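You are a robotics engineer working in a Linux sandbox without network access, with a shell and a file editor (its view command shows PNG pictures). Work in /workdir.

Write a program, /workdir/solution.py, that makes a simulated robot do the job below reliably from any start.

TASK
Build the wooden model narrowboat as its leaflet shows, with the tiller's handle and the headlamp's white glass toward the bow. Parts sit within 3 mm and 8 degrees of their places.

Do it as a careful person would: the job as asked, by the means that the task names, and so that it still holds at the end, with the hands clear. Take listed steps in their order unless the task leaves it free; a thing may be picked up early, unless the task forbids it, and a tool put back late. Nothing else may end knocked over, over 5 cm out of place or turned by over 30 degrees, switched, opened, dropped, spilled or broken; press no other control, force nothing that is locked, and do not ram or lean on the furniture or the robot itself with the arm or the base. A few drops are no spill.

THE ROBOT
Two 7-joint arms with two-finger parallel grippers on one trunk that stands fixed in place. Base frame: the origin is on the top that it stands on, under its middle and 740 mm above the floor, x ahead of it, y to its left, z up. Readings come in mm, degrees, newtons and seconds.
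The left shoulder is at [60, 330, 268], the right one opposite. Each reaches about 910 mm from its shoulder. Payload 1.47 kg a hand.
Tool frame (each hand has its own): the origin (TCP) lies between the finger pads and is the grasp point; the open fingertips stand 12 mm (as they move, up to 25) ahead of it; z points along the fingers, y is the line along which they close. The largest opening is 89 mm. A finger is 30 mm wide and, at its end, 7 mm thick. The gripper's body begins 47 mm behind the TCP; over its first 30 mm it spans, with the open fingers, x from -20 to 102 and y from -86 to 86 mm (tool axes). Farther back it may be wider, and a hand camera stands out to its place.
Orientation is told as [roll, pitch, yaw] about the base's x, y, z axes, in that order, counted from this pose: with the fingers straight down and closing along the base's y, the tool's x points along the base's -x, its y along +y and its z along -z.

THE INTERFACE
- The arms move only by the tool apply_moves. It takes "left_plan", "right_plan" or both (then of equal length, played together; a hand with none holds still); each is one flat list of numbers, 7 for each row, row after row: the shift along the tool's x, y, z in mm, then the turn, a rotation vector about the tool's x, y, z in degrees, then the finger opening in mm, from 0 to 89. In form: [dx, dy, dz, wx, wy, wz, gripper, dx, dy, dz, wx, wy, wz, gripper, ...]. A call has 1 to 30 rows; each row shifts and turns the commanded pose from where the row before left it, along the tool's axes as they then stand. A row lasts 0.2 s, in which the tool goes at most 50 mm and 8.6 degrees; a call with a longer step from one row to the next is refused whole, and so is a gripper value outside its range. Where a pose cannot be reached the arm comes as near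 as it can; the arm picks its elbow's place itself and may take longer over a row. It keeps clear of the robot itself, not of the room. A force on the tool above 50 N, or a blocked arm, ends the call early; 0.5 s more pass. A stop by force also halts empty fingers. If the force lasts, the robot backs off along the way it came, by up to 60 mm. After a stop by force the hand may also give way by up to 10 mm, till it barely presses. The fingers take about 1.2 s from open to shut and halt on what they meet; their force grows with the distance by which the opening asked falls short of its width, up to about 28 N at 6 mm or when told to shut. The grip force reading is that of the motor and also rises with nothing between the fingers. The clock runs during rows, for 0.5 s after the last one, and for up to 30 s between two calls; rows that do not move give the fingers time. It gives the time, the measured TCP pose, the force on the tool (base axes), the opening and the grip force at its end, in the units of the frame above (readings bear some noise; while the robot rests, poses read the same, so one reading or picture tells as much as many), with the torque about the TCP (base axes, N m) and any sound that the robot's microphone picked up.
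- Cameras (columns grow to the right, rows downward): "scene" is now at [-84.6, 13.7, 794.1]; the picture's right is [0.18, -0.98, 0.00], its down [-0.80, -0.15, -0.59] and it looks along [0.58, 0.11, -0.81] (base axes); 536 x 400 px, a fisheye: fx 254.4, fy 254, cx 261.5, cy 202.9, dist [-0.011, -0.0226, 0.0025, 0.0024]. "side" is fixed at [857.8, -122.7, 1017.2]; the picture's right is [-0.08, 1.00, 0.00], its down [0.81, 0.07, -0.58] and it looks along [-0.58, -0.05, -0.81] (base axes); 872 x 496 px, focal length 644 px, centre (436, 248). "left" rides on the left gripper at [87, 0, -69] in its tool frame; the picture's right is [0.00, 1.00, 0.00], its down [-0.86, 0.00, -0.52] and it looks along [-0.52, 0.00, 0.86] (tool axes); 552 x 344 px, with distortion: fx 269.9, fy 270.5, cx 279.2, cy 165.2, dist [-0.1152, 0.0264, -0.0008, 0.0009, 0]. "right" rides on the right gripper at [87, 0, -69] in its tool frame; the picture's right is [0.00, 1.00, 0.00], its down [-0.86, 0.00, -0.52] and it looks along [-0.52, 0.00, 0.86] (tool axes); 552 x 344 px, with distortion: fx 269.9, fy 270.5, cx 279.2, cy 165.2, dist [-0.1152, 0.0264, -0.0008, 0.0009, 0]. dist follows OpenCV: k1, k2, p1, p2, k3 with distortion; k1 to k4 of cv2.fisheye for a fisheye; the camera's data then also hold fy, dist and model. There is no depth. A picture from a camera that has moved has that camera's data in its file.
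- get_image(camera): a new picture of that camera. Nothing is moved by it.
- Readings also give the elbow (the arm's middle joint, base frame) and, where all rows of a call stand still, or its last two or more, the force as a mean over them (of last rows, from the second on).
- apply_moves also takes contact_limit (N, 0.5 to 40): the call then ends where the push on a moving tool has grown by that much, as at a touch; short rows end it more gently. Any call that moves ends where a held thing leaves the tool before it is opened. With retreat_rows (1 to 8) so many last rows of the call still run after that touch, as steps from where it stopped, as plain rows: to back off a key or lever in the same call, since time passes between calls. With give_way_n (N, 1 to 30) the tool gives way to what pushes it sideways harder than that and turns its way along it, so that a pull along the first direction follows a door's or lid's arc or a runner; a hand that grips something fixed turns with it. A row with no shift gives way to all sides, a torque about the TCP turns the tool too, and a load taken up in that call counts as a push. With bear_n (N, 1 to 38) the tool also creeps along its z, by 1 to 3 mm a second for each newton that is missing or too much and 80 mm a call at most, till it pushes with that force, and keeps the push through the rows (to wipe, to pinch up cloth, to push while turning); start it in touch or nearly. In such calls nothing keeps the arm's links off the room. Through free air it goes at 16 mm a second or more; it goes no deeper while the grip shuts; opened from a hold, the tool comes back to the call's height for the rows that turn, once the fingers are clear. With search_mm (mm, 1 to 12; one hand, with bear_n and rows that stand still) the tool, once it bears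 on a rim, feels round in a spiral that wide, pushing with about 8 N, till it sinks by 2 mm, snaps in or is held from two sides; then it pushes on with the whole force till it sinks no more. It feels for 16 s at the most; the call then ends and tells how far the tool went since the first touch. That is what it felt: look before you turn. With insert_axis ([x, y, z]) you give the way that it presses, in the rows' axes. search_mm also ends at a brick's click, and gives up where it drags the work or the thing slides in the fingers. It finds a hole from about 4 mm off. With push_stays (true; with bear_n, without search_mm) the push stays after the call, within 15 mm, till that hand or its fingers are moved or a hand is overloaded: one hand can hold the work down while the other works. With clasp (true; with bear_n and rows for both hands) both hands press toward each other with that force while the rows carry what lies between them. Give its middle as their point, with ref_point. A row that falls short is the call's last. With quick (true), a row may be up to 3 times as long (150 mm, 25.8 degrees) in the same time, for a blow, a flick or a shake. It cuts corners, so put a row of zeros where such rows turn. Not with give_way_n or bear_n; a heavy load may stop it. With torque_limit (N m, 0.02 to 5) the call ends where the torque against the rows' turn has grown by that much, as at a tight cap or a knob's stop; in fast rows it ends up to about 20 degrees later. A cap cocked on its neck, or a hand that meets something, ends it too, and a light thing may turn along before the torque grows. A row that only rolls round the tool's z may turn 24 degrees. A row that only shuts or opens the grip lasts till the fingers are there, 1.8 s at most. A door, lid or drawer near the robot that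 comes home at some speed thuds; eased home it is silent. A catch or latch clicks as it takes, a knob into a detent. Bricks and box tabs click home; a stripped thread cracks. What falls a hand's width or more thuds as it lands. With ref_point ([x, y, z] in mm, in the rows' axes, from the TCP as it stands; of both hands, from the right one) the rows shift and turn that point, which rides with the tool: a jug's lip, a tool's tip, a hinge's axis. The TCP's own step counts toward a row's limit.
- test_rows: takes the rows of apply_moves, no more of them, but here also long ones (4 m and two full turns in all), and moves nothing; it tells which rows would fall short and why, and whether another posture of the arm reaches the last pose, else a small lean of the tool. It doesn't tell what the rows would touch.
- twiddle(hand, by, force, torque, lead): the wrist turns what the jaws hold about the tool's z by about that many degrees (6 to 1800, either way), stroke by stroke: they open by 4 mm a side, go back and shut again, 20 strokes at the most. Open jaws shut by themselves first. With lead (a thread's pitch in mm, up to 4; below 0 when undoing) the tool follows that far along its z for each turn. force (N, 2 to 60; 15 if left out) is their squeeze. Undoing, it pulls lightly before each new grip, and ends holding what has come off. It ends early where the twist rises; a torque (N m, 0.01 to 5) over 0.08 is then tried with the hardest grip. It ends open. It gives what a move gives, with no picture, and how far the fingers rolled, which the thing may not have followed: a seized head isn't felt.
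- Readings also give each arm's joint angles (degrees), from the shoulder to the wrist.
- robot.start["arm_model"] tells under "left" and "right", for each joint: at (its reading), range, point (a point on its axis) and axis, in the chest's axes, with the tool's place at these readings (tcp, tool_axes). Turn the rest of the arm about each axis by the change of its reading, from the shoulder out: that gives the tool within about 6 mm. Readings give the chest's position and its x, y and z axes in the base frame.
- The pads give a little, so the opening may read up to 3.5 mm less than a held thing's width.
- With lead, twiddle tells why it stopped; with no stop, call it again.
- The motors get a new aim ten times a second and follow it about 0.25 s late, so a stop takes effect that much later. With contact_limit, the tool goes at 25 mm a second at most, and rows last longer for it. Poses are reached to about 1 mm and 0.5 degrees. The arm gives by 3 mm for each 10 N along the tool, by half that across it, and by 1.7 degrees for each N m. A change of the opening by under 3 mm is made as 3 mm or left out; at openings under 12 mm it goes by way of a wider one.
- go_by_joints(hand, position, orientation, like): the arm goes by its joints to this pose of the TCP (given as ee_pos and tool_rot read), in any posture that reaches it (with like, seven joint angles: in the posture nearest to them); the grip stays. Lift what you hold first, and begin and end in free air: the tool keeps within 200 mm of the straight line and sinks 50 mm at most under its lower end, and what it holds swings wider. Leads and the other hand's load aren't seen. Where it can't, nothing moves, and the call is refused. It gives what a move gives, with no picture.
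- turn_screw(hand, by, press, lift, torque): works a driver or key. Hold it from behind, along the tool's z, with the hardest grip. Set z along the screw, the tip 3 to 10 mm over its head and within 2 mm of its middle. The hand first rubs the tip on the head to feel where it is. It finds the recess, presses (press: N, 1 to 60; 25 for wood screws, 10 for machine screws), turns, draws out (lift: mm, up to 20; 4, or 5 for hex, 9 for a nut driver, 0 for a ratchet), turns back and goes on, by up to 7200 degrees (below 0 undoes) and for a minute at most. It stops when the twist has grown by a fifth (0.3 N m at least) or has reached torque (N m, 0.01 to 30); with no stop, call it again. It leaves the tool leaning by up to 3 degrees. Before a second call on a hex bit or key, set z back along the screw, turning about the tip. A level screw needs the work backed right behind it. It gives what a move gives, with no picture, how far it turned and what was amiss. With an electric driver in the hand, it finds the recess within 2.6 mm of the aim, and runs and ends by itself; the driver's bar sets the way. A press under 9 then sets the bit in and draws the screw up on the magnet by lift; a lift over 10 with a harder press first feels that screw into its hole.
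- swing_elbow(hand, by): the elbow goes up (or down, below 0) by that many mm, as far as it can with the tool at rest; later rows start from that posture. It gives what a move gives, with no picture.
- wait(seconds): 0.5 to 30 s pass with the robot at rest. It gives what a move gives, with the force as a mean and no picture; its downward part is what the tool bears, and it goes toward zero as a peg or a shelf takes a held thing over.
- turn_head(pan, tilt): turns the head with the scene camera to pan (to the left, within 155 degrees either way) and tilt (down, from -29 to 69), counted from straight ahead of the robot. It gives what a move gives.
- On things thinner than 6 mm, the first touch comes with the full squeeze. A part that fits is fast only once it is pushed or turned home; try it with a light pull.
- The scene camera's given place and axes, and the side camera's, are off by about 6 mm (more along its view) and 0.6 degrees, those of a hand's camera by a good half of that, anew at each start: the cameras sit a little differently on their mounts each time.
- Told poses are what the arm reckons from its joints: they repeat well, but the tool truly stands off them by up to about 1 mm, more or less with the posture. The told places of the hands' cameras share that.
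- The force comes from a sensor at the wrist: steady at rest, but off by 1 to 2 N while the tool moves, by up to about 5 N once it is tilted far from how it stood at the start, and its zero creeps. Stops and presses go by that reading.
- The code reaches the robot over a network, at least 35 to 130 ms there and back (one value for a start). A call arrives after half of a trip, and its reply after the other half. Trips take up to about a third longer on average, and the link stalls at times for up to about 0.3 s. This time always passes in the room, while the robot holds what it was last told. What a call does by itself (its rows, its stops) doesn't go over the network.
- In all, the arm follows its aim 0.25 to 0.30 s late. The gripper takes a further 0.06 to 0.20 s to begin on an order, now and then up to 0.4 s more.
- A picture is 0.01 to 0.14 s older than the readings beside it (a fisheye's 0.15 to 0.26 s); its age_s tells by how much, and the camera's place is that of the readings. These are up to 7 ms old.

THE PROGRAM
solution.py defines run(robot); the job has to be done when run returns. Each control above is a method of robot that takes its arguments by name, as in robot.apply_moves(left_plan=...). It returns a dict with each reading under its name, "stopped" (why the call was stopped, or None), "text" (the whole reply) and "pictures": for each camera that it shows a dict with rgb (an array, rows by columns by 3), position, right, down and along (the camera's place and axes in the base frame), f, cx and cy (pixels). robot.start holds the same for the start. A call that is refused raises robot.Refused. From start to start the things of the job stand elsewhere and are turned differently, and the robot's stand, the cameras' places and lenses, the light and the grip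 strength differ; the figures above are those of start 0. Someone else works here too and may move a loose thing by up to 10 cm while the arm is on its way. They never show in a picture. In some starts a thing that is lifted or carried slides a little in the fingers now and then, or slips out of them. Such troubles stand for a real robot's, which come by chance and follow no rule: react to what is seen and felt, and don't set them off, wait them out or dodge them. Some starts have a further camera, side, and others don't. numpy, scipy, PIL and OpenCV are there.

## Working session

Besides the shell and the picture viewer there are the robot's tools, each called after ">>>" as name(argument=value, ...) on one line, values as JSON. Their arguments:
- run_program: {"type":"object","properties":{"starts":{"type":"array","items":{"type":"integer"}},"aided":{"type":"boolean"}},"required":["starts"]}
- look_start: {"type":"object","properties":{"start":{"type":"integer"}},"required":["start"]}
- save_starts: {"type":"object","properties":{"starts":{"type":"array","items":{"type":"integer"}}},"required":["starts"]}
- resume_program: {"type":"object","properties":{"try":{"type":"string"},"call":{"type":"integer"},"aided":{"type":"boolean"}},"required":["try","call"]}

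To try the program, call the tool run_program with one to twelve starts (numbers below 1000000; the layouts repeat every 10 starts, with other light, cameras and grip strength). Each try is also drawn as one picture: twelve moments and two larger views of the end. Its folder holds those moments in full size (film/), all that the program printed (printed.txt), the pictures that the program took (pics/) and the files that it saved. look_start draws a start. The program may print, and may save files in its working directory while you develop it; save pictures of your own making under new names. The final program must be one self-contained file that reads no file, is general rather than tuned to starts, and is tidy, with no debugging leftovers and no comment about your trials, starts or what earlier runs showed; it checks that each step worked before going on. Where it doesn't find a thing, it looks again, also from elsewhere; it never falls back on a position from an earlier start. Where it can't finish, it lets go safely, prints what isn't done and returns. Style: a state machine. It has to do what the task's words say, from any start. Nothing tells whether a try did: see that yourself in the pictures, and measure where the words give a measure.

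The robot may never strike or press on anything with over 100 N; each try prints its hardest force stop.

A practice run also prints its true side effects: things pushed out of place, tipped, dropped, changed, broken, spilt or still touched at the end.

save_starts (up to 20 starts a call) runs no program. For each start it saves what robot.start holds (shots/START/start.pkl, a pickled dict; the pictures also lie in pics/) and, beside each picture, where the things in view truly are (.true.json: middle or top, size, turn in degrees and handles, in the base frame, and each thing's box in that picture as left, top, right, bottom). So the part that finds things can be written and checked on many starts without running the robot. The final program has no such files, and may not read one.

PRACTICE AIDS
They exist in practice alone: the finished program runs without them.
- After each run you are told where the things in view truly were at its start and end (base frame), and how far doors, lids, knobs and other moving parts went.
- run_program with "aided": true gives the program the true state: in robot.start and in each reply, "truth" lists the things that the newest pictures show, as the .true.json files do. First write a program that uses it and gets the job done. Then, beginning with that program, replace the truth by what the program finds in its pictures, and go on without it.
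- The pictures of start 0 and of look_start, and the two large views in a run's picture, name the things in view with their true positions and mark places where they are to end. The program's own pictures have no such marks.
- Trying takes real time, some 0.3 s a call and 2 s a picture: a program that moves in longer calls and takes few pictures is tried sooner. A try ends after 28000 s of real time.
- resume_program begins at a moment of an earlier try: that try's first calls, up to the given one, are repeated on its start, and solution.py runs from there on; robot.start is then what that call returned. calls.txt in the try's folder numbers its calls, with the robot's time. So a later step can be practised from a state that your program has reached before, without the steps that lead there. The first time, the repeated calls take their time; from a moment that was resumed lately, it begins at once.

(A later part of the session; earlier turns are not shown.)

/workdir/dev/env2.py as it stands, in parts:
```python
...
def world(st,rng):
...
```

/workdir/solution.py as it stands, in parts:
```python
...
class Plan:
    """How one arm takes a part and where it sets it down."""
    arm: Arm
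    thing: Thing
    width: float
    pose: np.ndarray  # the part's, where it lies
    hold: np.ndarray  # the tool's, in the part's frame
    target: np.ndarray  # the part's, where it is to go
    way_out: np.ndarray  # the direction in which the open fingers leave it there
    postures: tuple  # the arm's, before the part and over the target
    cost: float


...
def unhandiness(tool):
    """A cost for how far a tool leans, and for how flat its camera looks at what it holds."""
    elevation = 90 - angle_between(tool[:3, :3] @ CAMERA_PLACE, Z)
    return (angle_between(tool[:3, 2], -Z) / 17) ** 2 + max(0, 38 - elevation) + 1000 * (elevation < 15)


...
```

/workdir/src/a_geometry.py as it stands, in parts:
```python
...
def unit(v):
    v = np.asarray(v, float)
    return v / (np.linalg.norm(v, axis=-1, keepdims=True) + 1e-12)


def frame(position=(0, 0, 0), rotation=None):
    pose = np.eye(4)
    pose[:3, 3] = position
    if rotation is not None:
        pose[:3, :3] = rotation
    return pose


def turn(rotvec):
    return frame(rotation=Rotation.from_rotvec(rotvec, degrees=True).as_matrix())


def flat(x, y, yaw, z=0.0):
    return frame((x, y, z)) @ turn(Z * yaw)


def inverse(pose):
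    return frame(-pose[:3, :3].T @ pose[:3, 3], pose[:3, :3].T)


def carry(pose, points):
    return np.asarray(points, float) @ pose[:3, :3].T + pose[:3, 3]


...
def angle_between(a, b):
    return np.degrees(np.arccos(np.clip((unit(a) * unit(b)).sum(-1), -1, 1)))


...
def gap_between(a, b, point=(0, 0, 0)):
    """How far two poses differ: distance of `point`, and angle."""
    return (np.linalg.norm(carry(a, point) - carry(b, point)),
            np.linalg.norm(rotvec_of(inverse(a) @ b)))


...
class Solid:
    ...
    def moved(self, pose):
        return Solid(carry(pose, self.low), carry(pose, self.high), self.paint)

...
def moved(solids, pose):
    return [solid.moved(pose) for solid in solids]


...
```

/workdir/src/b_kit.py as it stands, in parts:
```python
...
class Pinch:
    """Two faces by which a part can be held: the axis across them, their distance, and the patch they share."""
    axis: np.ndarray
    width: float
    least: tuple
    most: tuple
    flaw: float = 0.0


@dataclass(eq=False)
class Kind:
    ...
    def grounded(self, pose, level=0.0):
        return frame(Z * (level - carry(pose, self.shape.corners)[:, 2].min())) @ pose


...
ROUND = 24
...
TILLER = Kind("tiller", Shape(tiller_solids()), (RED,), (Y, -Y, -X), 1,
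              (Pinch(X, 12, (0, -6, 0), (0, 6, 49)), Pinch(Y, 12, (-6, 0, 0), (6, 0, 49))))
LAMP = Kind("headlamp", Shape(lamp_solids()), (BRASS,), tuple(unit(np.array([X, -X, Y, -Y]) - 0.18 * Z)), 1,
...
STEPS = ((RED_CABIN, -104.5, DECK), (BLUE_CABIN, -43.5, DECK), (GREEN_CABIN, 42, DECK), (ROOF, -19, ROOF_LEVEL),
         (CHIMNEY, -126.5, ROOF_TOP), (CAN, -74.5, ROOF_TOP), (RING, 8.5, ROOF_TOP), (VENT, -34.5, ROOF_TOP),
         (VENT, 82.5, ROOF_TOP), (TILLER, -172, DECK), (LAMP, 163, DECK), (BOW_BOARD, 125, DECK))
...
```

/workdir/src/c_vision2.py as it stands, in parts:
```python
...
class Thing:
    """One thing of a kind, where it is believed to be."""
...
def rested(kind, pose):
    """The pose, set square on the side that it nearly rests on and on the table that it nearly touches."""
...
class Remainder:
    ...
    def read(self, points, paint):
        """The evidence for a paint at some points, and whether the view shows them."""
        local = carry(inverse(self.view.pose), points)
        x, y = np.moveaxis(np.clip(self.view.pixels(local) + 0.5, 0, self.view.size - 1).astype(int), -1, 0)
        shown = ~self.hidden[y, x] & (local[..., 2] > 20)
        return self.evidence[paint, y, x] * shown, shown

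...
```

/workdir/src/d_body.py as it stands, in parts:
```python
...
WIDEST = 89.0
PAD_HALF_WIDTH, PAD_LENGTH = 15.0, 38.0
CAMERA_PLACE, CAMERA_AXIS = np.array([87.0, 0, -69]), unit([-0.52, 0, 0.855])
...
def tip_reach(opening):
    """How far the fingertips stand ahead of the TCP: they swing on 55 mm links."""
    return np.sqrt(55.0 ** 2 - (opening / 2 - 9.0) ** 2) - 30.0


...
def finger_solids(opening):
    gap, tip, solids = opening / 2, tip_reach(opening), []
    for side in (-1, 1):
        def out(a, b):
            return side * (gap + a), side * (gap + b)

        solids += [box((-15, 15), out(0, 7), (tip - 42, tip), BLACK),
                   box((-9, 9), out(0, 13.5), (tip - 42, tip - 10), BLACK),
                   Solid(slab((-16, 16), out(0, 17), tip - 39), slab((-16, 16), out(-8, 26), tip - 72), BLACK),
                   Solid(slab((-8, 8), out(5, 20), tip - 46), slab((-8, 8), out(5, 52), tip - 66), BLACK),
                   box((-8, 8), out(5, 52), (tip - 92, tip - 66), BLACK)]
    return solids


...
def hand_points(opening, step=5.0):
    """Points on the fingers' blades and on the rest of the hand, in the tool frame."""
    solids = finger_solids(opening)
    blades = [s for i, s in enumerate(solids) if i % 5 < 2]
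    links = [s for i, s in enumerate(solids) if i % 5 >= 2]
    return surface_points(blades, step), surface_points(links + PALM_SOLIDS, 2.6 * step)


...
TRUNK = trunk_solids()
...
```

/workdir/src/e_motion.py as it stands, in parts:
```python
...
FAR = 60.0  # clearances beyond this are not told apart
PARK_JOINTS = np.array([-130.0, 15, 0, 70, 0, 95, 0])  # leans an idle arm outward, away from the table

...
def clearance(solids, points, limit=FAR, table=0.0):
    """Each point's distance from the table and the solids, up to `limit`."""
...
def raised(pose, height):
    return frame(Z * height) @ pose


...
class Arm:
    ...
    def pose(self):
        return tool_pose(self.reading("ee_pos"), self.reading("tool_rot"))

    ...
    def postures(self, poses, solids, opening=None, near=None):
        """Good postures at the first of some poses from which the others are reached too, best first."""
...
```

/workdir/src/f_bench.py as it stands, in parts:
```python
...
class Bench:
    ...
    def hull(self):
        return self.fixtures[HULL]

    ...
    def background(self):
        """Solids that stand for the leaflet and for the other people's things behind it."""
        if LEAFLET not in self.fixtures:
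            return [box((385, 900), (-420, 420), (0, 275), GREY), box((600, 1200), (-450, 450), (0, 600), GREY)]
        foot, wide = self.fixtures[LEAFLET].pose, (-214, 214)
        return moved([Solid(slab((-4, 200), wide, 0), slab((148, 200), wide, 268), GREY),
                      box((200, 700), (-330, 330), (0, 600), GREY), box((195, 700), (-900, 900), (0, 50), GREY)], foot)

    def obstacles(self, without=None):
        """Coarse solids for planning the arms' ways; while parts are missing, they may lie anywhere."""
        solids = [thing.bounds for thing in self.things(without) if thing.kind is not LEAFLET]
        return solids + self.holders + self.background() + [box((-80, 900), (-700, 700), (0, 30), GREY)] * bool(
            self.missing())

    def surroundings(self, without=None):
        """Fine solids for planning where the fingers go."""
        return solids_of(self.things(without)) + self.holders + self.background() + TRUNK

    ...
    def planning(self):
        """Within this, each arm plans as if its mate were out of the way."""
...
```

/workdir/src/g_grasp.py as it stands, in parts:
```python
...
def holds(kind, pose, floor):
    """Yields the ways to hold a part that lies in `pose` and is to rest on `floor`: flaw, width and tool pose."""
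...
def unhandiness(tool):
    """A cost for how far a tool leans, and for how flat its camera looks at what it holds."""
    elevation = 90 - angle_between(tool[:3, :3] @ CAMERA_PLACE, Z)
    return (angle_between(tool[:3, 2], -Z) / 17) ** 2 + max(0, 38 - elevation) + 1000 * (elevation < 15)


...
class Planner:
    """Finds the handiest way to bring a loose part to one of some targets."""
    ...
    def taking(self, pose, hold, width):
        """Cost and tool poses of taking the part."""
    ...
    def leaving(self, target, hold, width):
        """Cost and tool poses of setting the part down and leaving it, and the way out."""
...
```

```bash
cd /workdir && cat > dev/p2.py <<'E'
exec(open('/workdir/dev/env2.py').read())
st=int(sys.argv[1]); B=world(st,np.random.default_rng(st))
for i,(kind,x,z) in enumerate(STEPS):
    th=next(t for t in B.loose if t.kind is kind); T=B.hull.pose@frame((x,0,z))
    if str(i) in sys.argv[2:]:
      P=Planner(B,th,[]); pose=rested(kind,th.pose); print(kind.name,th.centre,pose[2])
      for flaw,w,h in list(holds(kind,pose,(Z,0.))):
        tool=pose@h
        if unhandiness(tool)+unhandiness(T@h)>500: continue
        pts=carry(tool,np.vstack(hand_points(round(w+14)))); c=clearance(P.solids+th.solids,pts); k=c.argmin()
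        with B.planning(): print(round(flaw),w,h[:3,3],h[:3,2],round(unhandiness(tool)),'take %.0f leave %.0f'%(P.taking(pose,h,w)[0],min(P.leaving(T@s,h,w)[0] for s in kind.turns[::3])),'gap %.1f'%c[k],carry(inverse(tool),pts[k]),[len(a.postures([tool],P.coarse,w+14)) for a in B.arms],[len(a.postures([T@h],P.coarse,w+14)) for a in B.arms])
    B.loose.remove(th); B.built.append(Thing(kind,T))
E
python3 dev/p2.py 13 4 5 9; python3 dev/p2.py 16 6; python3 dev/p2.py 18 3 10
```

```text
chimney [126.   91.    5.8] [ 1.  -0.  -0.   6.8]
25 13.6 [22.4   0.   25.04] [-0.97  0.   -0.26] 15 take inf leave 0 gap -0.7 [ 82.  15. -79.] [2, 2] [1, 0]
10 13.6 [20.46  0.   19.  ] [-1.  0. -0.] 0 take inf leave 0 gap -0.3 [106.  15. -58.] [1, 3] [0, 0]
water can [ 459.   -222.      8.24] [ 1.   -0.   -0.03 10.5 ]
27 20.6 [19.65  0.   22.55] [-0.97  0.   -0.26] 17 take inf leave 1 gap -24.0 [ 106.  -15. -100.] [0, 0] [1, 1]
14 20.6 [20.48  0.   17.  ] [-1.  0. -0.] 1 take inf leave inf gap -13.1 [ 106.  -15. -100.] [0, 0] [0, 0]
tiller [ 348. -187.    6.] [ 0. -1.  0.  6.]
29 12 [  0.   -24.33  29.98] [ 0.    0.97 -0.26] 15 take inf leave inf gap -2.3 [  9.   -26.5   14.85] [1, 1] [0, 2]
18 12 [  0.   -21.42  24.5 ] [ 0.  1. -0.] 0 take inf leave inf gap -3.4 [ -9.   -26.5   14.85] [1, 1] [4, 1]
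life ring [ 367.   -444.     13.27] [ 0.77 -0.    0.64 12.64]
44 33 [-0.27  0.   30.04] [-0.5   0.   -0.87] 21 take inf leave 2 gap -7.9 [  6.43 -23.5   23.05] [0, 3] [1, 8]
47 33 [ 5.65  0.   29.95] [-0.71  0.   -0.71] 5 take inf leave 0 gap -4.1 [ 15.   -23.5   23.05] [0, 2] [1, 1]
37 33 [11.67  0.   26.25] [-0.87  0.   -0.5 ] 0 take inf leave 3 gap -2.9 [-15.   -23.5   23.05] [0, 2] [2, 1]
37 33 [16.42  0.   22.36] [-0.97  0.   -0.26] 2 take inf leave 1 gap -3.6 [-15.   -23.5   23.05] [0, 3] [0, 0]
31 33 [19.99  0.   16.5 ] [-1.  0. -0.] 6 take inf leave inf gap -4.7 [-15.   -23.5   23.05] [0, 1] [0, 0]
43 33 [ 7.    0.   28.62] [ 0.26  0.   -0.97] 15 take inf leave 3 gap -2.9 [-15.    23.5   23.05] [0, 2] [2, 1]
36 33 [ 3.    0.   25.49] [ 0.  0. -1.] 9 take inf leave 3 gap -8.0 [-15.    23.5   18.39] [1, 2] [2, 1]
roof [372.   137.    20.52] [ 0.   -0.    1.   12.03]
22 58 [-0.    0.   23.73] [ 0.  0. -1.] 0 take inf leave 0 gap 2.1 [ -0.   -72.   -38.08] [1, 2] [2, 2]
22 58 [-0.    0.   23.73] [ 0.  0. -1.] 0 take inf leave 0 gap 2.1 [ -8.    72.   -38.08] [2, 1] [1, 2]
headlamp [  88.   -234.     17.95] [ 0. -0.  1.  9.]
13 15.8 [-3.    0.   35.41] [ 0.26  0.   -0.97] 15 take inf leave 0 gap -24.8 [  34.44   50.67 -127.11] [0, 0] [1, 2]
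13 15.8 [ 1.4   0.   37.49] [ 0.  0. -1.] 0 take inf leave 0 gap -7.6 [  38.   50. -150.] [0, 0] [1, 2]
13 15.8 [ 5.8   0.   35.41] [-0.26  0.   -0.97] 1 take 0 leave 0 gap 7.0 [ 6.43 15.   20.01] [0, 0] [1, 2]
13 15.8 [ 9.39  0.   32.85] [-0.5   0.   -0.87] 3 take 0 leave 0 gap 6.9 [ 6.43 15.   20.01] [0, 0] [1, 7]
13 15.8 [10.23  0.   32.07] [-0.71  0.   -0.71] 7 take 0 leave 0 gap 6.9 [ 2.14 15.   20.01] [0, 0] [1, 5]
13 15.8 [12.88  0.   29.09] [-0.87  0.   -0.5 ] 12 take inf leave 0 gap 7.0 [ 2.14 15.   20.01] [0, 0] [1, 3]
13 15.8 [-10.08   0.    29.09] [ 0.87  0.   -0.5 ] 12 take inf leave inf gap -41.2 [ -0.   -67.   -67.33] [0, 0] [1, 1]
13 15.8 [-7.43  0.   32.07] [ 0.71  0.   -0.71] 7 take inf leave 0 gap -37.0 [ -8.   -67.   -67.33] [0, 0] [6, 1]
13 15.8 [-6.59  0.   32.85] [ 0.5   0.   -0.87] 3 take inf leave 0 gap -26.1 [-27.33 -52.   -81.33] [0, 0] [8, 1]
13 15.8 [-3.    0.   35.41] [ 0.26  0.   -0.97] 1 take inf leave 0 gap -24.8 [ -34.44  -50.67 -127.11] [0, 0] [3, 1]
13 15.8 [ 1.4   0.   37.49] [ 0.  0. -1.] 0 take inf leave 0 gap -7.6 [ -38.  -50. -150.] [0, 0] [2, 1]
13 15.8 [ 5.8   0.   35.41] [-0.26  0.   -0.97] 15 take 0 leave 0 gap 7.0 [ -6.43 -15.    20.01] [0, 0] [2, 1]
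38 16.7 [ 0.    4.53 35.9 ] [ 0.   -0.26 -0.97] 15 take inf leave 0 gap -28.4 [  34.44  -50.67 -127.11] [0, 0] [2, 2]
38 16.7 [ 0.  0. 37.] [ 0. -0. -1.] 0 take inf leave 0 gap -7.6 [  38.  -50. -150.] [0, 0] [2, 2]
38 16.7 [ 0.   -4.53 35.9 ] [ 0.    0.26 -0.97] 1 take 0 leave 0 gap 6.6 [-0.   15.5  14.61] [0, 0] [2, 3]
38 16.7 [ 0.   -8.5  33.72] [ 0.    0.5  -0.87] 3 take 0 leave 0 gap 6.6 [ 2.14 15.5  15.28] [0, 0] [3, 4]
38 16.7 [  0.   -11.66  32.08] [ 0.    0.71 -0.71] 7 take 0 leave 0 gap 6.6 [ 2.14 15.5  15.28] [0, 0] [4, 3]
38 16.7 [  0.   -13.72  29.23] [ 0.    0.87 -0.5 ] 12 take 0 leave 0 gap 6.6 [ 2.14 15.5  15.28] [0, 0] [0, 0]
38 16.7 [ 0.   13.72 29.23] [ 0.   -0.87 -0.5 ] 12 take inf leave 0 gap -45.3 [  0.    67.5  -67.39] [0, 0] [0, 0]
38 16.7 [ 0.   11.66 32.08] [ 0.   -0.71 -0.71] 7 take inf leave 0 gap -39.1 [ -8.    67.5  -67.39] [0, 0] [1, 1]
38 16.7 [ 0.    8.5  33.72] [ 0.   -0.5  -0.87] 3 take inf leave 0 gap -29.9 [-27.33  52.   -81.33] [0, 0] [1, 1]
38 16.7 [ 0.    4.53 35.9 ] [ 0.   -0.26 -0.97] 1 take inf leave 0 gap -28.4 [ -34.44   50.67 -127.11] [0, 0] [1, 1]
38 16.7 [ 0.  0. 37.] [ 0. -0. -1.] 0 take inf leave 0 gap -7.6 [ -38.   50. -150.] [0, 0] [1, 1]
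38 16.7 [ 0.   -4.53 35.9 ] [ 0.    0.26 -0.97] 15 take 0 leave 0 gap 6.6 [  0.   -15.5   14.61] [0, 0] [2, 2]
```

```bash
cd /workdir && python3 - <<'E'
s=open('/workdir/src/d_body.py').read()
s=s.replace("    gap, tip, solids = opening / 2, tip_reach(opening), []\n","    gap, tip, flare, solids = opening / 2, tip_reach(opening), min(52, 57 - 0.17 * opening), []\n").replace("out(5, 52)","out(5, flare)")
open('/workdir/src/d_body.py','w').write(s)
s=open('/workdir/src/e_motion.py').read()
s=s.replace("np.array([-130.0, 15, 0, 70, 0, 95, 0])  # leans an idle arm outward, away from the table","np.array([-168.0, 12, 0, 40, 0, 128, 0])  # leans an idle arm back, away from the table")
open('/workdir/src/e_motion.py','w').write(s)
s=open('/workdir/src/b_kit.py').read()
s=s.replace("Pinch(X, 12, (0, -6, 0), (0, 6, 49)), Pinch(Y, 12, (-6, 0, 0), (6, 0, 49))","Pinch(X, 12, (0, -6, 0), (0, 6, 25)), Pinch(Y, 12, (-6, 0, 20), (6, 0, 49))")
open('/workdir/src/b_kit.py','w').write(s)
E
cat > src/g_grasp.py <<'E'


# ---------------------------------------------------------------- planning how to move a part

PAD_SETBACK = 1.4  # the pads end this far behind the fingertips
STAND_OFF, LIFT, HOVER = 55.0, 45.0, 14.0
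SLACK = 4.0  # room between each finger and a part that is let go


@dataclass(eq=False)
class Stop:
    """One end of a plan: where the part is, and how the arm works there."""
    cost: float
    pose: np.ndarray
    opening: float
    way: np.ndarray  # the direction in which the open fingers get clear of the part
    posture: np.ndarray = None


@dataclass(eq=False)
class Plan:
    """How one arm takes a part and where it sets it down."""
    cost: float
    arm: Arm
    pinch: Pinch
    hold: np.ndarray  # the tool's pose in the part's frame
    take: Stop
    leave: Stop
    seated: bool  # whether it goes to its seat, or only to a handier place


def finger_place(pinch, axes, floors):
    """Where the tool, turned to `axes` in the part's frame, grips a pinch best; and how poor that grip is.

    `floors` lists the planes, as upward direction and level, that the fingertips have to stay above.
    """
    least, most = np.array(pinch.least, float), np.array(pinch.most, float)
    middle, sides = (least + most) / 2, most - least > 1
    patch = np.stack(np.meshgrid(*map(np.linspace, least, most, np.where(sides, 27 // sides.sum() ** 2 + 2, 1))), -1)
    patch = (patch.reshape(-1, 3) - middle) @ axes
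    tips = np.mgrid[-16:16.1:1, 0:1, -12:22:0.5].reshape(3, -1).T
    behind = tips[:, None, 2] - PAD_SETBACK - patch[:, 2]
    inside = np.minimum(PAD_HALF_WIDTH - abs(tips[:, None, 0] - patch[:, 0]), np.minimum(behind, PAD_LENGTH - behind))
    covered = np.clip(inside / 3, 0, 1).mean(1)
    span = covered ** (1 / sides.sum()) * np.linalg.norm(most - least)
    half = np.array([PAD_HALF_WIDTH, pinch.width / 2 + 7, 0])
    heights = np.array([(middle + tips @ axes.T) @ up - abs(up @ axes) @ half - level for up, level in floors])
    flaws = 160 / (span + 1e-6) + 10 * (1 - covered) + 0.4 * (np.clip(4.5 - heights, 0, None) ** 2).sum(0)
    flaws[(heights.min(0) < 1) | (span < 3)] = np.inf
    best = (flaws + 0.1 * abs(tips[:, 0]) + 0.05 * tips[:, 2]).argmin()
    return frame(middle + axes @ (tips[best] - Z * tip_reach(pinch.width)), axes), flaws[best]


def floor_under(kind, pose):
    return pose[2, :3], (kind.shape.corners @ pose[2, :3]).min()


def holds(pinches, floors):
    """Yields the ways to hold a part that goes from one floor to another: flaw, pinch and tool pose."""
    (up, _), (later_up, _) = floors
    for pinch in pinches:
        if max(abs(pinch.axis @ up), abs(pinch.axis @ later_up)) < 0.45:
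            for side, lean in itertools.product((1, -1), range(-60, 61, 15)):
                ahead = carry(turn(pinch.axis * lean), unit(pinch.axis * (up @ pinch.axis) - up))
                if ahead @ later_up < 0.03:
                    hold, flaw = finger_place(
                        pinch, np.c_[np.cross(side * pinch.axis, ahead), side * pinch.axis, ahead], floors)
                    if flaw < np.inf:
                        yield 5 * pinch.flaw + flaw, pinch, hold


def rough_pinches(kind, pose):
    """Pinches from all round, square to its faces or not: good enough to bring a part into the open."""
    shape, up = kind.shape, pose[2, :3]
    half = abs(up) * np.ptp(shape.corners @ up) / 2
    for heading in range(0, 180, 15):
        axis, across = (carry(turn(Z * heading), [X, Y]) @ pose[:3, :3])
        points = shape.skin - shape.centre
        reach = points[abs(points @ across) < PAD_HALF_WIDTH + 2] @ axis
        middle = shape.centre + axis * (reach.min() + reach.max()) / 2
        if np.ptp(reach) < WIDEST - 10:
            yield Pinch(axis, np.ptp(reach), middle - half, middle + half, 8, rough=True)


def unhandiness(tool):
    """A cost for how far a tool leans, and for how flat its camera looks at what it holds."""
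    elevation = 90 - angle_between(tool[:3, :3] @ CAMERA_PLACE, Z)
    return (angle_between(tool[:3, 2], -Z) / 17) ** 2 + 0.6 * max(0, 37 - elevation)


def crowding(tools, opening, solids, wanted=6.0):
    """A cost for how little room the hand has in some poses, floors aside; infinite where it would touch."""
    blades, body = hand_points(round(opening))
    points = np.array([carry(tool, np.vstack([blades, body])) for tool in tools])
    gaps = clearance(solids, points, 12) - np.repeat([0, 3], [len(blades), len(body)])
    if gaps.min() < 0.5:
        return np.inf
    tight = points[gaps < wanted]
    return 1.5 * max(0, wanted - clearance(solids, tight + 3.5 * Z, 12).min()) ** 1.5 if len(tight) else 0.0


def along(tool, way, distances):
    return [frame(way * distance) @ tool for distance in distances]


class Planner:
    """Finds the handiest way to bring a loose part to its seat, or else to where that is possible."""

    def __init__(self, bench, thing, seats, barred):
        self.bench, self.kind, self.seats, self.barred = bench, thing.kind, seats, barred
        self.pose = rested(thing.kind, thing.pose)
        self.solids, self.coarse = bench.surroundings(thing), bench.obstacles(thing)
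        self.seatings = {}

    def taking(self, pose, hold, width):
        tool, solids = pose @ hold, self.solids + moved(self.kind.shape.solids, pose)
        path = along(tool, -tool[:3, 2], (STAND_OFF, 36, 18, 0))
        for spare, penalty in ((7.5, 0), (4, 6)):
            opening = min(width + 2 * spare, WIDEST)
            cost = penalty + crowding(path, opening, solids, min(spare, 6))
            if cost < np.inf:
                cost += crowding(along(tool, Z, (0, 15, 30)), width, self.solids, 4)
                return Stop(cost, pose, opening, -tool[:3, 2]), [path[0], tool, raised(tool, LIFT)]
        return Stop(np.inf, pose, width, Z), []

    def leaving(self, pose, hold, width):
        tool, solids = pose @ hold, self.solids + moved(self.kind.shape.solids, pose)
        cost, opening = crowding(along(tool, Z, (0, 12, 25)), width, self.solids), width + 2 * SLACK
        for way in (unit(Z - tool[:3, 2]), -tool[:3, 2], Z) if cost < np.inf else ():
            path = along(tool, way, (0, 10, 22, 36, STAND_OFF))
            stop = Stop(cost + crowding(path, opening, solids, 3.5), pose, opening, way)
            if stop.cost < np.inf:
                return stop, [raised(tool, LIFT), tool, path[-1]]
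        return Stop(np.inf, pose, width, Z), []

    def easiest(self, arm, poses, hold, width, judge):
        """The best Stop among some poses of the part, or None."""
        stops, strains = [], arm.strains(np.array(poses) @ hold)
        for k in np.argsort(strains)[:14]:
            tool = poses[k] @ hold
            if len(stops) >= 3 or any(stop.cost < 0.25 * strains[k] + 4 for stop in stops):
                break
            if not any(who is arm and max(gap_between(tool, other)) < 8 for who, other in self.barred):
                stop, tools = judge(poses[k], hold, width)
                for cost, stop.posture in arm.postures(tools, self.coarse, stop.opening)[:1] if stop.cost < np.inf else ():
                    stop.cost += 0.25 * cost
                    stops.append(stop)
        return min(stops, key=lambda stop: stop.cost, default=None)

    def seating(self, arm, hold, width):
        key = arm.hand, hold.round(1).tobytes()
        if key not in self.seatings:
            self.seatings[key] = self.easiest(arm, self.seats, hold, width, self.leaving)
        return self.seatings[key]

    def best(self, pose, pinches, targets=None, patience=4):
        """The best plan from a pose to the seat, or to one of some targets that all rest on the same side; or None."""
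        kind, goal = self.kind, (targets or self.seats)[0]
        upright = kind.folds == ROUND and abs(pose[2, 2]) > 0.9999 and pinches is kind.pinches
        poses = [pose @ spin for spin in kind.turns] if upright else [pose]
        floors = floor_under(kind, pose), floor_under(kind, goal) if targets else (Z, 0.0)
        options = [(flaw + unhandiness(pose @ hold) + unhandiness(goal @ hold), pinch, hold)
                   for flaw, pinch, hold in holds(pinches, floors)]
        plans = []
        for least, pinch, hold in sorted(options, key=lambda option: option[0]):
            if len(plans) >= patience or any(plan.cost < least + 10 for plan in plans):
                break
            for arm in self.bench.arms:
                take = self.easiest(arm, poses, hold, pinch.width, self.taking)
                leave = take and (self.easiest(arm, targets, hold, pinch.width, self.leaving) if targets
                                  else self.seating(arm, hold, pinch.width))
                if leave:
                    cost = least + take.cost + leave.cost + 2 * (arm is not self.bench.active)
                    plans.append(Plan(cost, arm, pinch, hold, take, leave, not targets))
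        return min(plans, key=lambda plan: plan.cost, default=None)

    def clearings(self):
        """Open places on the table, the roomiest and handiest first."""
        spots = np.mgrid[120:481:15, -360:361:15, 8:9].reshape(3, -1).T.astype(float)
        room = np.minimum(clearance(self.coarse + TRUNK, spots, 150, -np.inf),
                          clearance(self.bench.background(), spots + 70 * Z, 150, -np.inf))
        columns = np.min([np.linalg.norm(spots - arm.column[0], axis=1) for arm in self.bench.arms], axis=0)
        worth = np.minimum(room, 110) + 0.4 * np.minimum(columns, 290) - 0.03 * np.linalg.norm(spots - self.pose[:3, 3], axis=1)
        worth[room < self.kind.shape.radius + 14] = -np.inf
        for _ in range(3):
            if worth.max() > -np.inf:
                spot = spots[worth.argmax()]
                yield spot * [1, 1, 0]
                worth[np.linalg.norm(spots - spot, axis=1) < 120] = -np.inf

    def detour(self):
        """A plan that brings the part to a place and a side from which it can be seated, or None."""
        kind = self.kind
        sides = [Thing(kind, rest).pose for rest in kind.rests]
        same = min(sides, key=lambda side: min(angle_between(carry(spin, side[2, :3]), self.pose[2, :3]) for spin in kind.turns))
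        if min(angle_between(carry(spin, same[2, :3]), self.pose[2, :3]) for spin in kind.turns) < 1:
            sides = [kind.grounded(self.pose)] + [side for side in sides if side is not same]
        for pinches, side in [(kind.pinches, sides[0]), (list(rough_pinches(kind, self.pose)), sides[0]),
                              *[(kind.pinches, side) for side in sides[1:]]]:
            side = frame(-carry(side, kind.shape.centre) * [1, 1, 0]) @ side
            for spot in self.clearings():
                targets = [flat(*spot[:2], heading) @ side for heading in range(0, 360, 30)]
                if not self.best(self.pose, pinches, targets, 1):
                    continue
                sequels = [(self.best(target, kind.pinches, patience=1), target) for target in targets]
                sequels = sorted(((plan.cost, target) for plan, target in sequels if plan), key=lambda pair: pair[0])
                plan = sequels and self.best(self.pose, pinches, [target for cost, target in sequels if cost < sequels[0][0] + 15])
                if plan:
                    return plan
        return None

    def plan(self):
        with self.bench.planning():
            return self.best(self.pose, self.kind.pinches) or self.detour()
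E
python3 - <<'E'
s=open('/workdir/src/b_kit.py').read()
s=s.replace("    flaw: float = 0.0\n","    flaw: float = 0.0\n    rough: bool = False  # whether the part may turn as the fingers shut\n")
open('/workdir/src/b_kit.py','w').write(s)
E
cat > dev/p1.py <<'E'
exec(open('/workdir/dev/env2.py').read())
for st in map(int,sys.argv[2:]):
    B=world(st,np.random.default_rng(int(sys.argv[1])+st)); out=[]
    for kind,x,z in STEPS:
        th=next(t for t in B.loose if t.kind is kind); t0=time.time()
        targets=[B.hull.pose@frame((x,0,z))@s for s in kind.turns]
        p=Planner(B,th,targets,[]).plan()
        if p: out.append(f"{kind.name[:4]} {p.arm.hand[0]}{p.cost:.0f} {angle_between((p.take.pose@p.hold)[:3,2],-Z):.0f}/{angle_between((p.leave.pose@p.hold)[:3,2],-Z):.0f}"+('' if p.seated else f' DET{"R"*p.pinch.rough}{p.leave.pose[:2,3].round().astype(int)}')+f" {time.time()-t0:.0f}s")
        else: out.append(f"{kind.name[:4]} NONE{th.centre[:2].round().astype(int)} {time.time()-t0:.0f}s")
        B.loose.remove(th); B.built.append(Thing(kind,targets[0]))
    print(st,'|'.join(out),flush=True)
E
(python3 dev/p1.py 0 10 11 12 13 14 > /tmp/a.txt 2>&1 & python3 dev/p1.py 0 15 16 17 18 19 > /tmp/b.txt 2>&1; wait); cat /tmp/a.txt /tmp/b.txt
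```

```text
10 red  l15 0/0 1s|blue l15 0/0 1s|gree r22 15/15 1s|roof l24 0/0 1s|chim r74 15/75 1s|wate r112 15/77 1s|life l69 30/30 9s|vent l39 0/0 1s|vent r46 0/0 3s|till r99 15/15 DETR[306 216] 19s|head l66 15/15 4s|bow  r49 15/15 2s
11 red  l25 15/15 1s|blue l20 15/15 1s|gree l42 15/15 2s|roof l27 0/0 1s|chim l53 0/90 1s|wate r74 15/77 2s|life r65 0/0 5s|vent l41 0/0 4s|vent r93 60/60 25s|till r68 15/75 DET[ 424 -300] 113s|head l24 15/15 1s|bow  NONE[ 207 -379] 56s
12 red  l38 15/15 1s|blue l22 0/0 1s|gree r21 0/0 1s|roof l28 0/0 1s|chim l50 15/15 DET[357 262] 6s|wate l72 0/0 DETR[339 262] 11s|life r57 0/0 3s|vent l59 30/30 7s|vent l57 45/45 9s|till r82 60/30 1s|head r36 30/30 1s|bow  r47 15/15 1s
13 red  r24 0/0 1s|blue l14 0/0 1s|gree l15 0/0 0s|roof r27 0/0 0s|chim r111 15/75 1s|wate l40 30/30 DET[346 369] 5s|life l63 0/0 3s|vent l39 0/0 1s|vent l38 0/0 1s|till l46 15/15 DET[ 467 -266] 4s|head l25 0/0 1s|bow  l41 15/15 1s
14 red  l16 0/0 0s|blue l21 15/15 1s|gree r19 0/0 0s|roof l28 0/0 0s|chim l104 30/60 1s|wate r74 15/77 1s|life l78 0/0 2s|vent l40 0/0 1s|vent l38 0/0 1s|till r24 0/0 DET[ 484 -322] 13s|head l23 0/0 1s|bow  r130 60/60 5s
15 red  l30 0/0 1s|blue l25 0/0 1s|gree l42 15/15 2s|roof r25 0/0 1s|chim l63 0/90 1s|wate l81 15/77 1s|life l57 0/0 3s|vent r40 0/0 2s|vent r51 0/0 2s|till NONE[ 522 -153] 115s|head r21 0/0 0s|bow  l34 0/0 1s
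16 red  r30 15/15 1s|blue r24 15/15 1s|gree r21 0/0 1s|roof l28 0/0 0s|chim r76 15/75 2s|wate r35 15/15 DET[476 307] 13s|life r89 15/15 DETR[348 283] 24s|vent r44 0/0 3s|vent r66 30/30 11s|till r113 45/45 2s|head r38 30/30 2s|bow  r46 15/15 1s
17 red  l20 15/15 1s|blue l16 0/0 0s|gree r46 30/30 1s|roof r28 0/0 0s|chim l52 15/15 DET[366 358] 4s|wate l75 15/77 1s|life r60 0/0 3s|vent r43 0/0 4s|vent l39 0/0 2s|till r26 0/0 DET[ 466 -329] 21s|head l41 15/15 1s|bow  r56 15/15 2s
18 red  r17 0/0 1s|blue l28 0/0 1s|gree l32 15/15 1s|roof r27 0/0 0s|chim r73 15/75 1s|wate r75 15/77 1s|life l60 0/0 4s|vent r41 0/0 1s|vent l62 30/30 8s|till l81 60/30 1s|head l85 60/60 DET[ 480 -239] 14s|bow  l34 0/0 1s
19 red  r20 0/0 1s|blue r33 15/15 2s|gree l16 0/0 0s|roof l28 0/0 0s|chim l78 15/75 1s|wate l82 15/77 2s|life l62 0/0 2s|vent r44 0/0 4s|vent l39 0/0 1s|till r119 30/60 2s|head r31 15/15 2s|bow  r67 15/15 6s
```

```bash
cd /workdir && ls -la . src dev && wc -l src/*.py
```

```text
.:
total 124
drwxr-xr-x  9 agent agent  4096 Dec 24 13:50 .
drwxr-xr-x 22 root  root   4096 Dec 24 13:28 ..
drwxr-xr-x  2 agent agent  4096 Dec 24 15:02 dev
drwxr-xr-x  2 agent agent  4096 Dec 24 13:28 pics
drwxr-xr-x 27 agent agent  4096 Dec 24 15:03 runs
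-rw-r--r--  1 agent agent   793 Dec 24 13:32 sheet.py
drwxr-xr-x 22 agent agent  4096 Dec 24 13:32 shots
-rw-r--r--  1 agent agent 80241 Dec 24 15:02 solution.py
drwxr-xr-x  2 agent agent  4096 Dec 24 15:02 src
drwxr-xr-x  3 agent agent  4096 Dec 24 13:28 start0
drwxr-xr-x  2 agent agent  4096 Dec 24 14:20 v

dev:
total 164
drwxr-xr-x 2 agent agent 4096 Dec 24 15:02 .
drwxr-xr-x 9 agent agent 4096 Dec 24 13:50 ..
-rw-r--r-- 1 agent agent 3453 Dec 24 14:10 cal.pkl
-rw-r--r-- 1 agent agent 2789 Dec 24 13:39 cal0.py
-rw-r--r-- 1 agent agent 2102 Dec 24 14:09 col1.py
-rw-r--r-- 1 agent agent 1339 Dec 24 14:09 env.py
-rw-r--r-- 1 agent agent 1290 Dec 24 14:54 env2.py
-rw-r--r-- 1 agent agent 2735 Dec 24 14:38 find1.py
-rw-r--r-- 1 agent agent  712 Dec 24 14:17 find2.py
-rw-r--r-- 1 agent agent  635 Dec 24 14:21 find3.py
-rw-r--r-- 1 agent agent  525 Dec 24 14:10 fing1.py
-rw-r--r-- 1 agent agent 1240 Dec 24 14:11 fing2.py
-rw-r--r-- 1 agent agent  663 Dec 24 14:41 k1.py
-rw-r--r-- 1 agent agent 1152 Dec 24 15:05 k2.py
-rw-r--r-- 1 agent agent 1093 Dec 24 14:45 k3.py
-rw-r--r-- 1 agent agent 1058 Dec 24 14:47 k4.py
-rw-r--r-- 1 agent agent  378 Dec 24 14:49 k5.py
-rw-r--r-- 1 agent agent  740 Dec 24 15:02 k6.py
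-rw-r--r-- 1 agent agent 2412 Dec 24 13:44 kin0.py
-rw-r--r-- 1 agent agent 1268 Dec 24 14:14 leaf1.py
-rw-r--r-- 1 agent agent 2299 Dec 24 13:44 lib0.py
-rw-r--r-- 1 agent agent 1210 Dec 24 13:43 m1.py
-rw-r--r-- 1 agent agent 4351 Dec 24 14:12 meas1.py
-rw-r--r-- 1 agent agent 4137 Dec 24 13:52 meas2.py
-rw-r--r-- 1 agent agent 1340 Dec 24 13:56 o1.py
-rw-r--r-- 1 agent agent  176 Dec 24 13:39 offL0.npy
-rw-r--r-- 1 agent agent  176 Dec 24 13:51 offL0b.npy
-rw-r--r-- 1 agent agent  176 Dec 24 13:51 offR4.npy
-rw-r--r-- 1 agent agent  852 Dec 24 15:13 p1.py
-rw-r--r-- 1 agent agent  979 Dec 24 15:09 p2.py
-rw-r--r-- 1 agent agent 1125 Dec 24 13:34 t1.py
-rw-r--r-- 1 agent agent 2726 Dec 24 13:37 t2.py
-rw-r--r-- 1 agent agent 1652 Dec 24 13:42 t3.py
-rw-r--r-- 1 agent agent 2674 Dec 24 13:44 t4.py
-rw-r--r-- 1 agent agent 2327 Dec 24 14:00 t5.py
-rw-r--r-- 1 agent agent 1715 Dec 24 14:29 t6.py
-rw-r--r-- 1 agent agent 1074 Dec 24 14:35 t7.py
-rw-r--r-- 1 agent agent 1094 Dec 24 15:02 t8.py
-rw-r--r-- 1 agent agent 2549 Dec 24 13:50 vis0.py

src:
total 104
drwxr-xr-x 2 agent agent  4096 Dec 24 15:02 .
drwxr-xr-x 9 agent agent  4096 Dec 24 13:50 ..
-rw-r--r-- 1 agent agent  8336 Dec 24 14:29 a_geometry.py
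-rw-r--r-- 1 agent agent  8316 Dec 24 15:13 b_kit.py
-rw-r--r-- 1 agent agent 10870 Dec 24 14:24 c_vision.py
-rw-r--r-- 1 agent agent 14664 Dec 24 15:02 c_vision2.py
-rw-r--r-- 1 agent agent  7819 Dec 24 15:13 d_body.py
-rw-r--r-- 1 agent agent 12209 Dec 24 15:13 e_motion.py
-rw-r--r-- 1 agent agent  9335 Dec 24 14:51 f_bench.py
-rw-r--r-- 1 agent agent 11414 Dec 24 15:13 g_grasp.py
  215 src/a_geometry.py
  183 src/b_kit.py
  207 src/c_vision.py
  257 src/c_vision2.py
  151 src/d_body.py
  250 src/e_motion.py
  183 src/f_bench.py
  214 src/g_grasp.py
 1660 total
```

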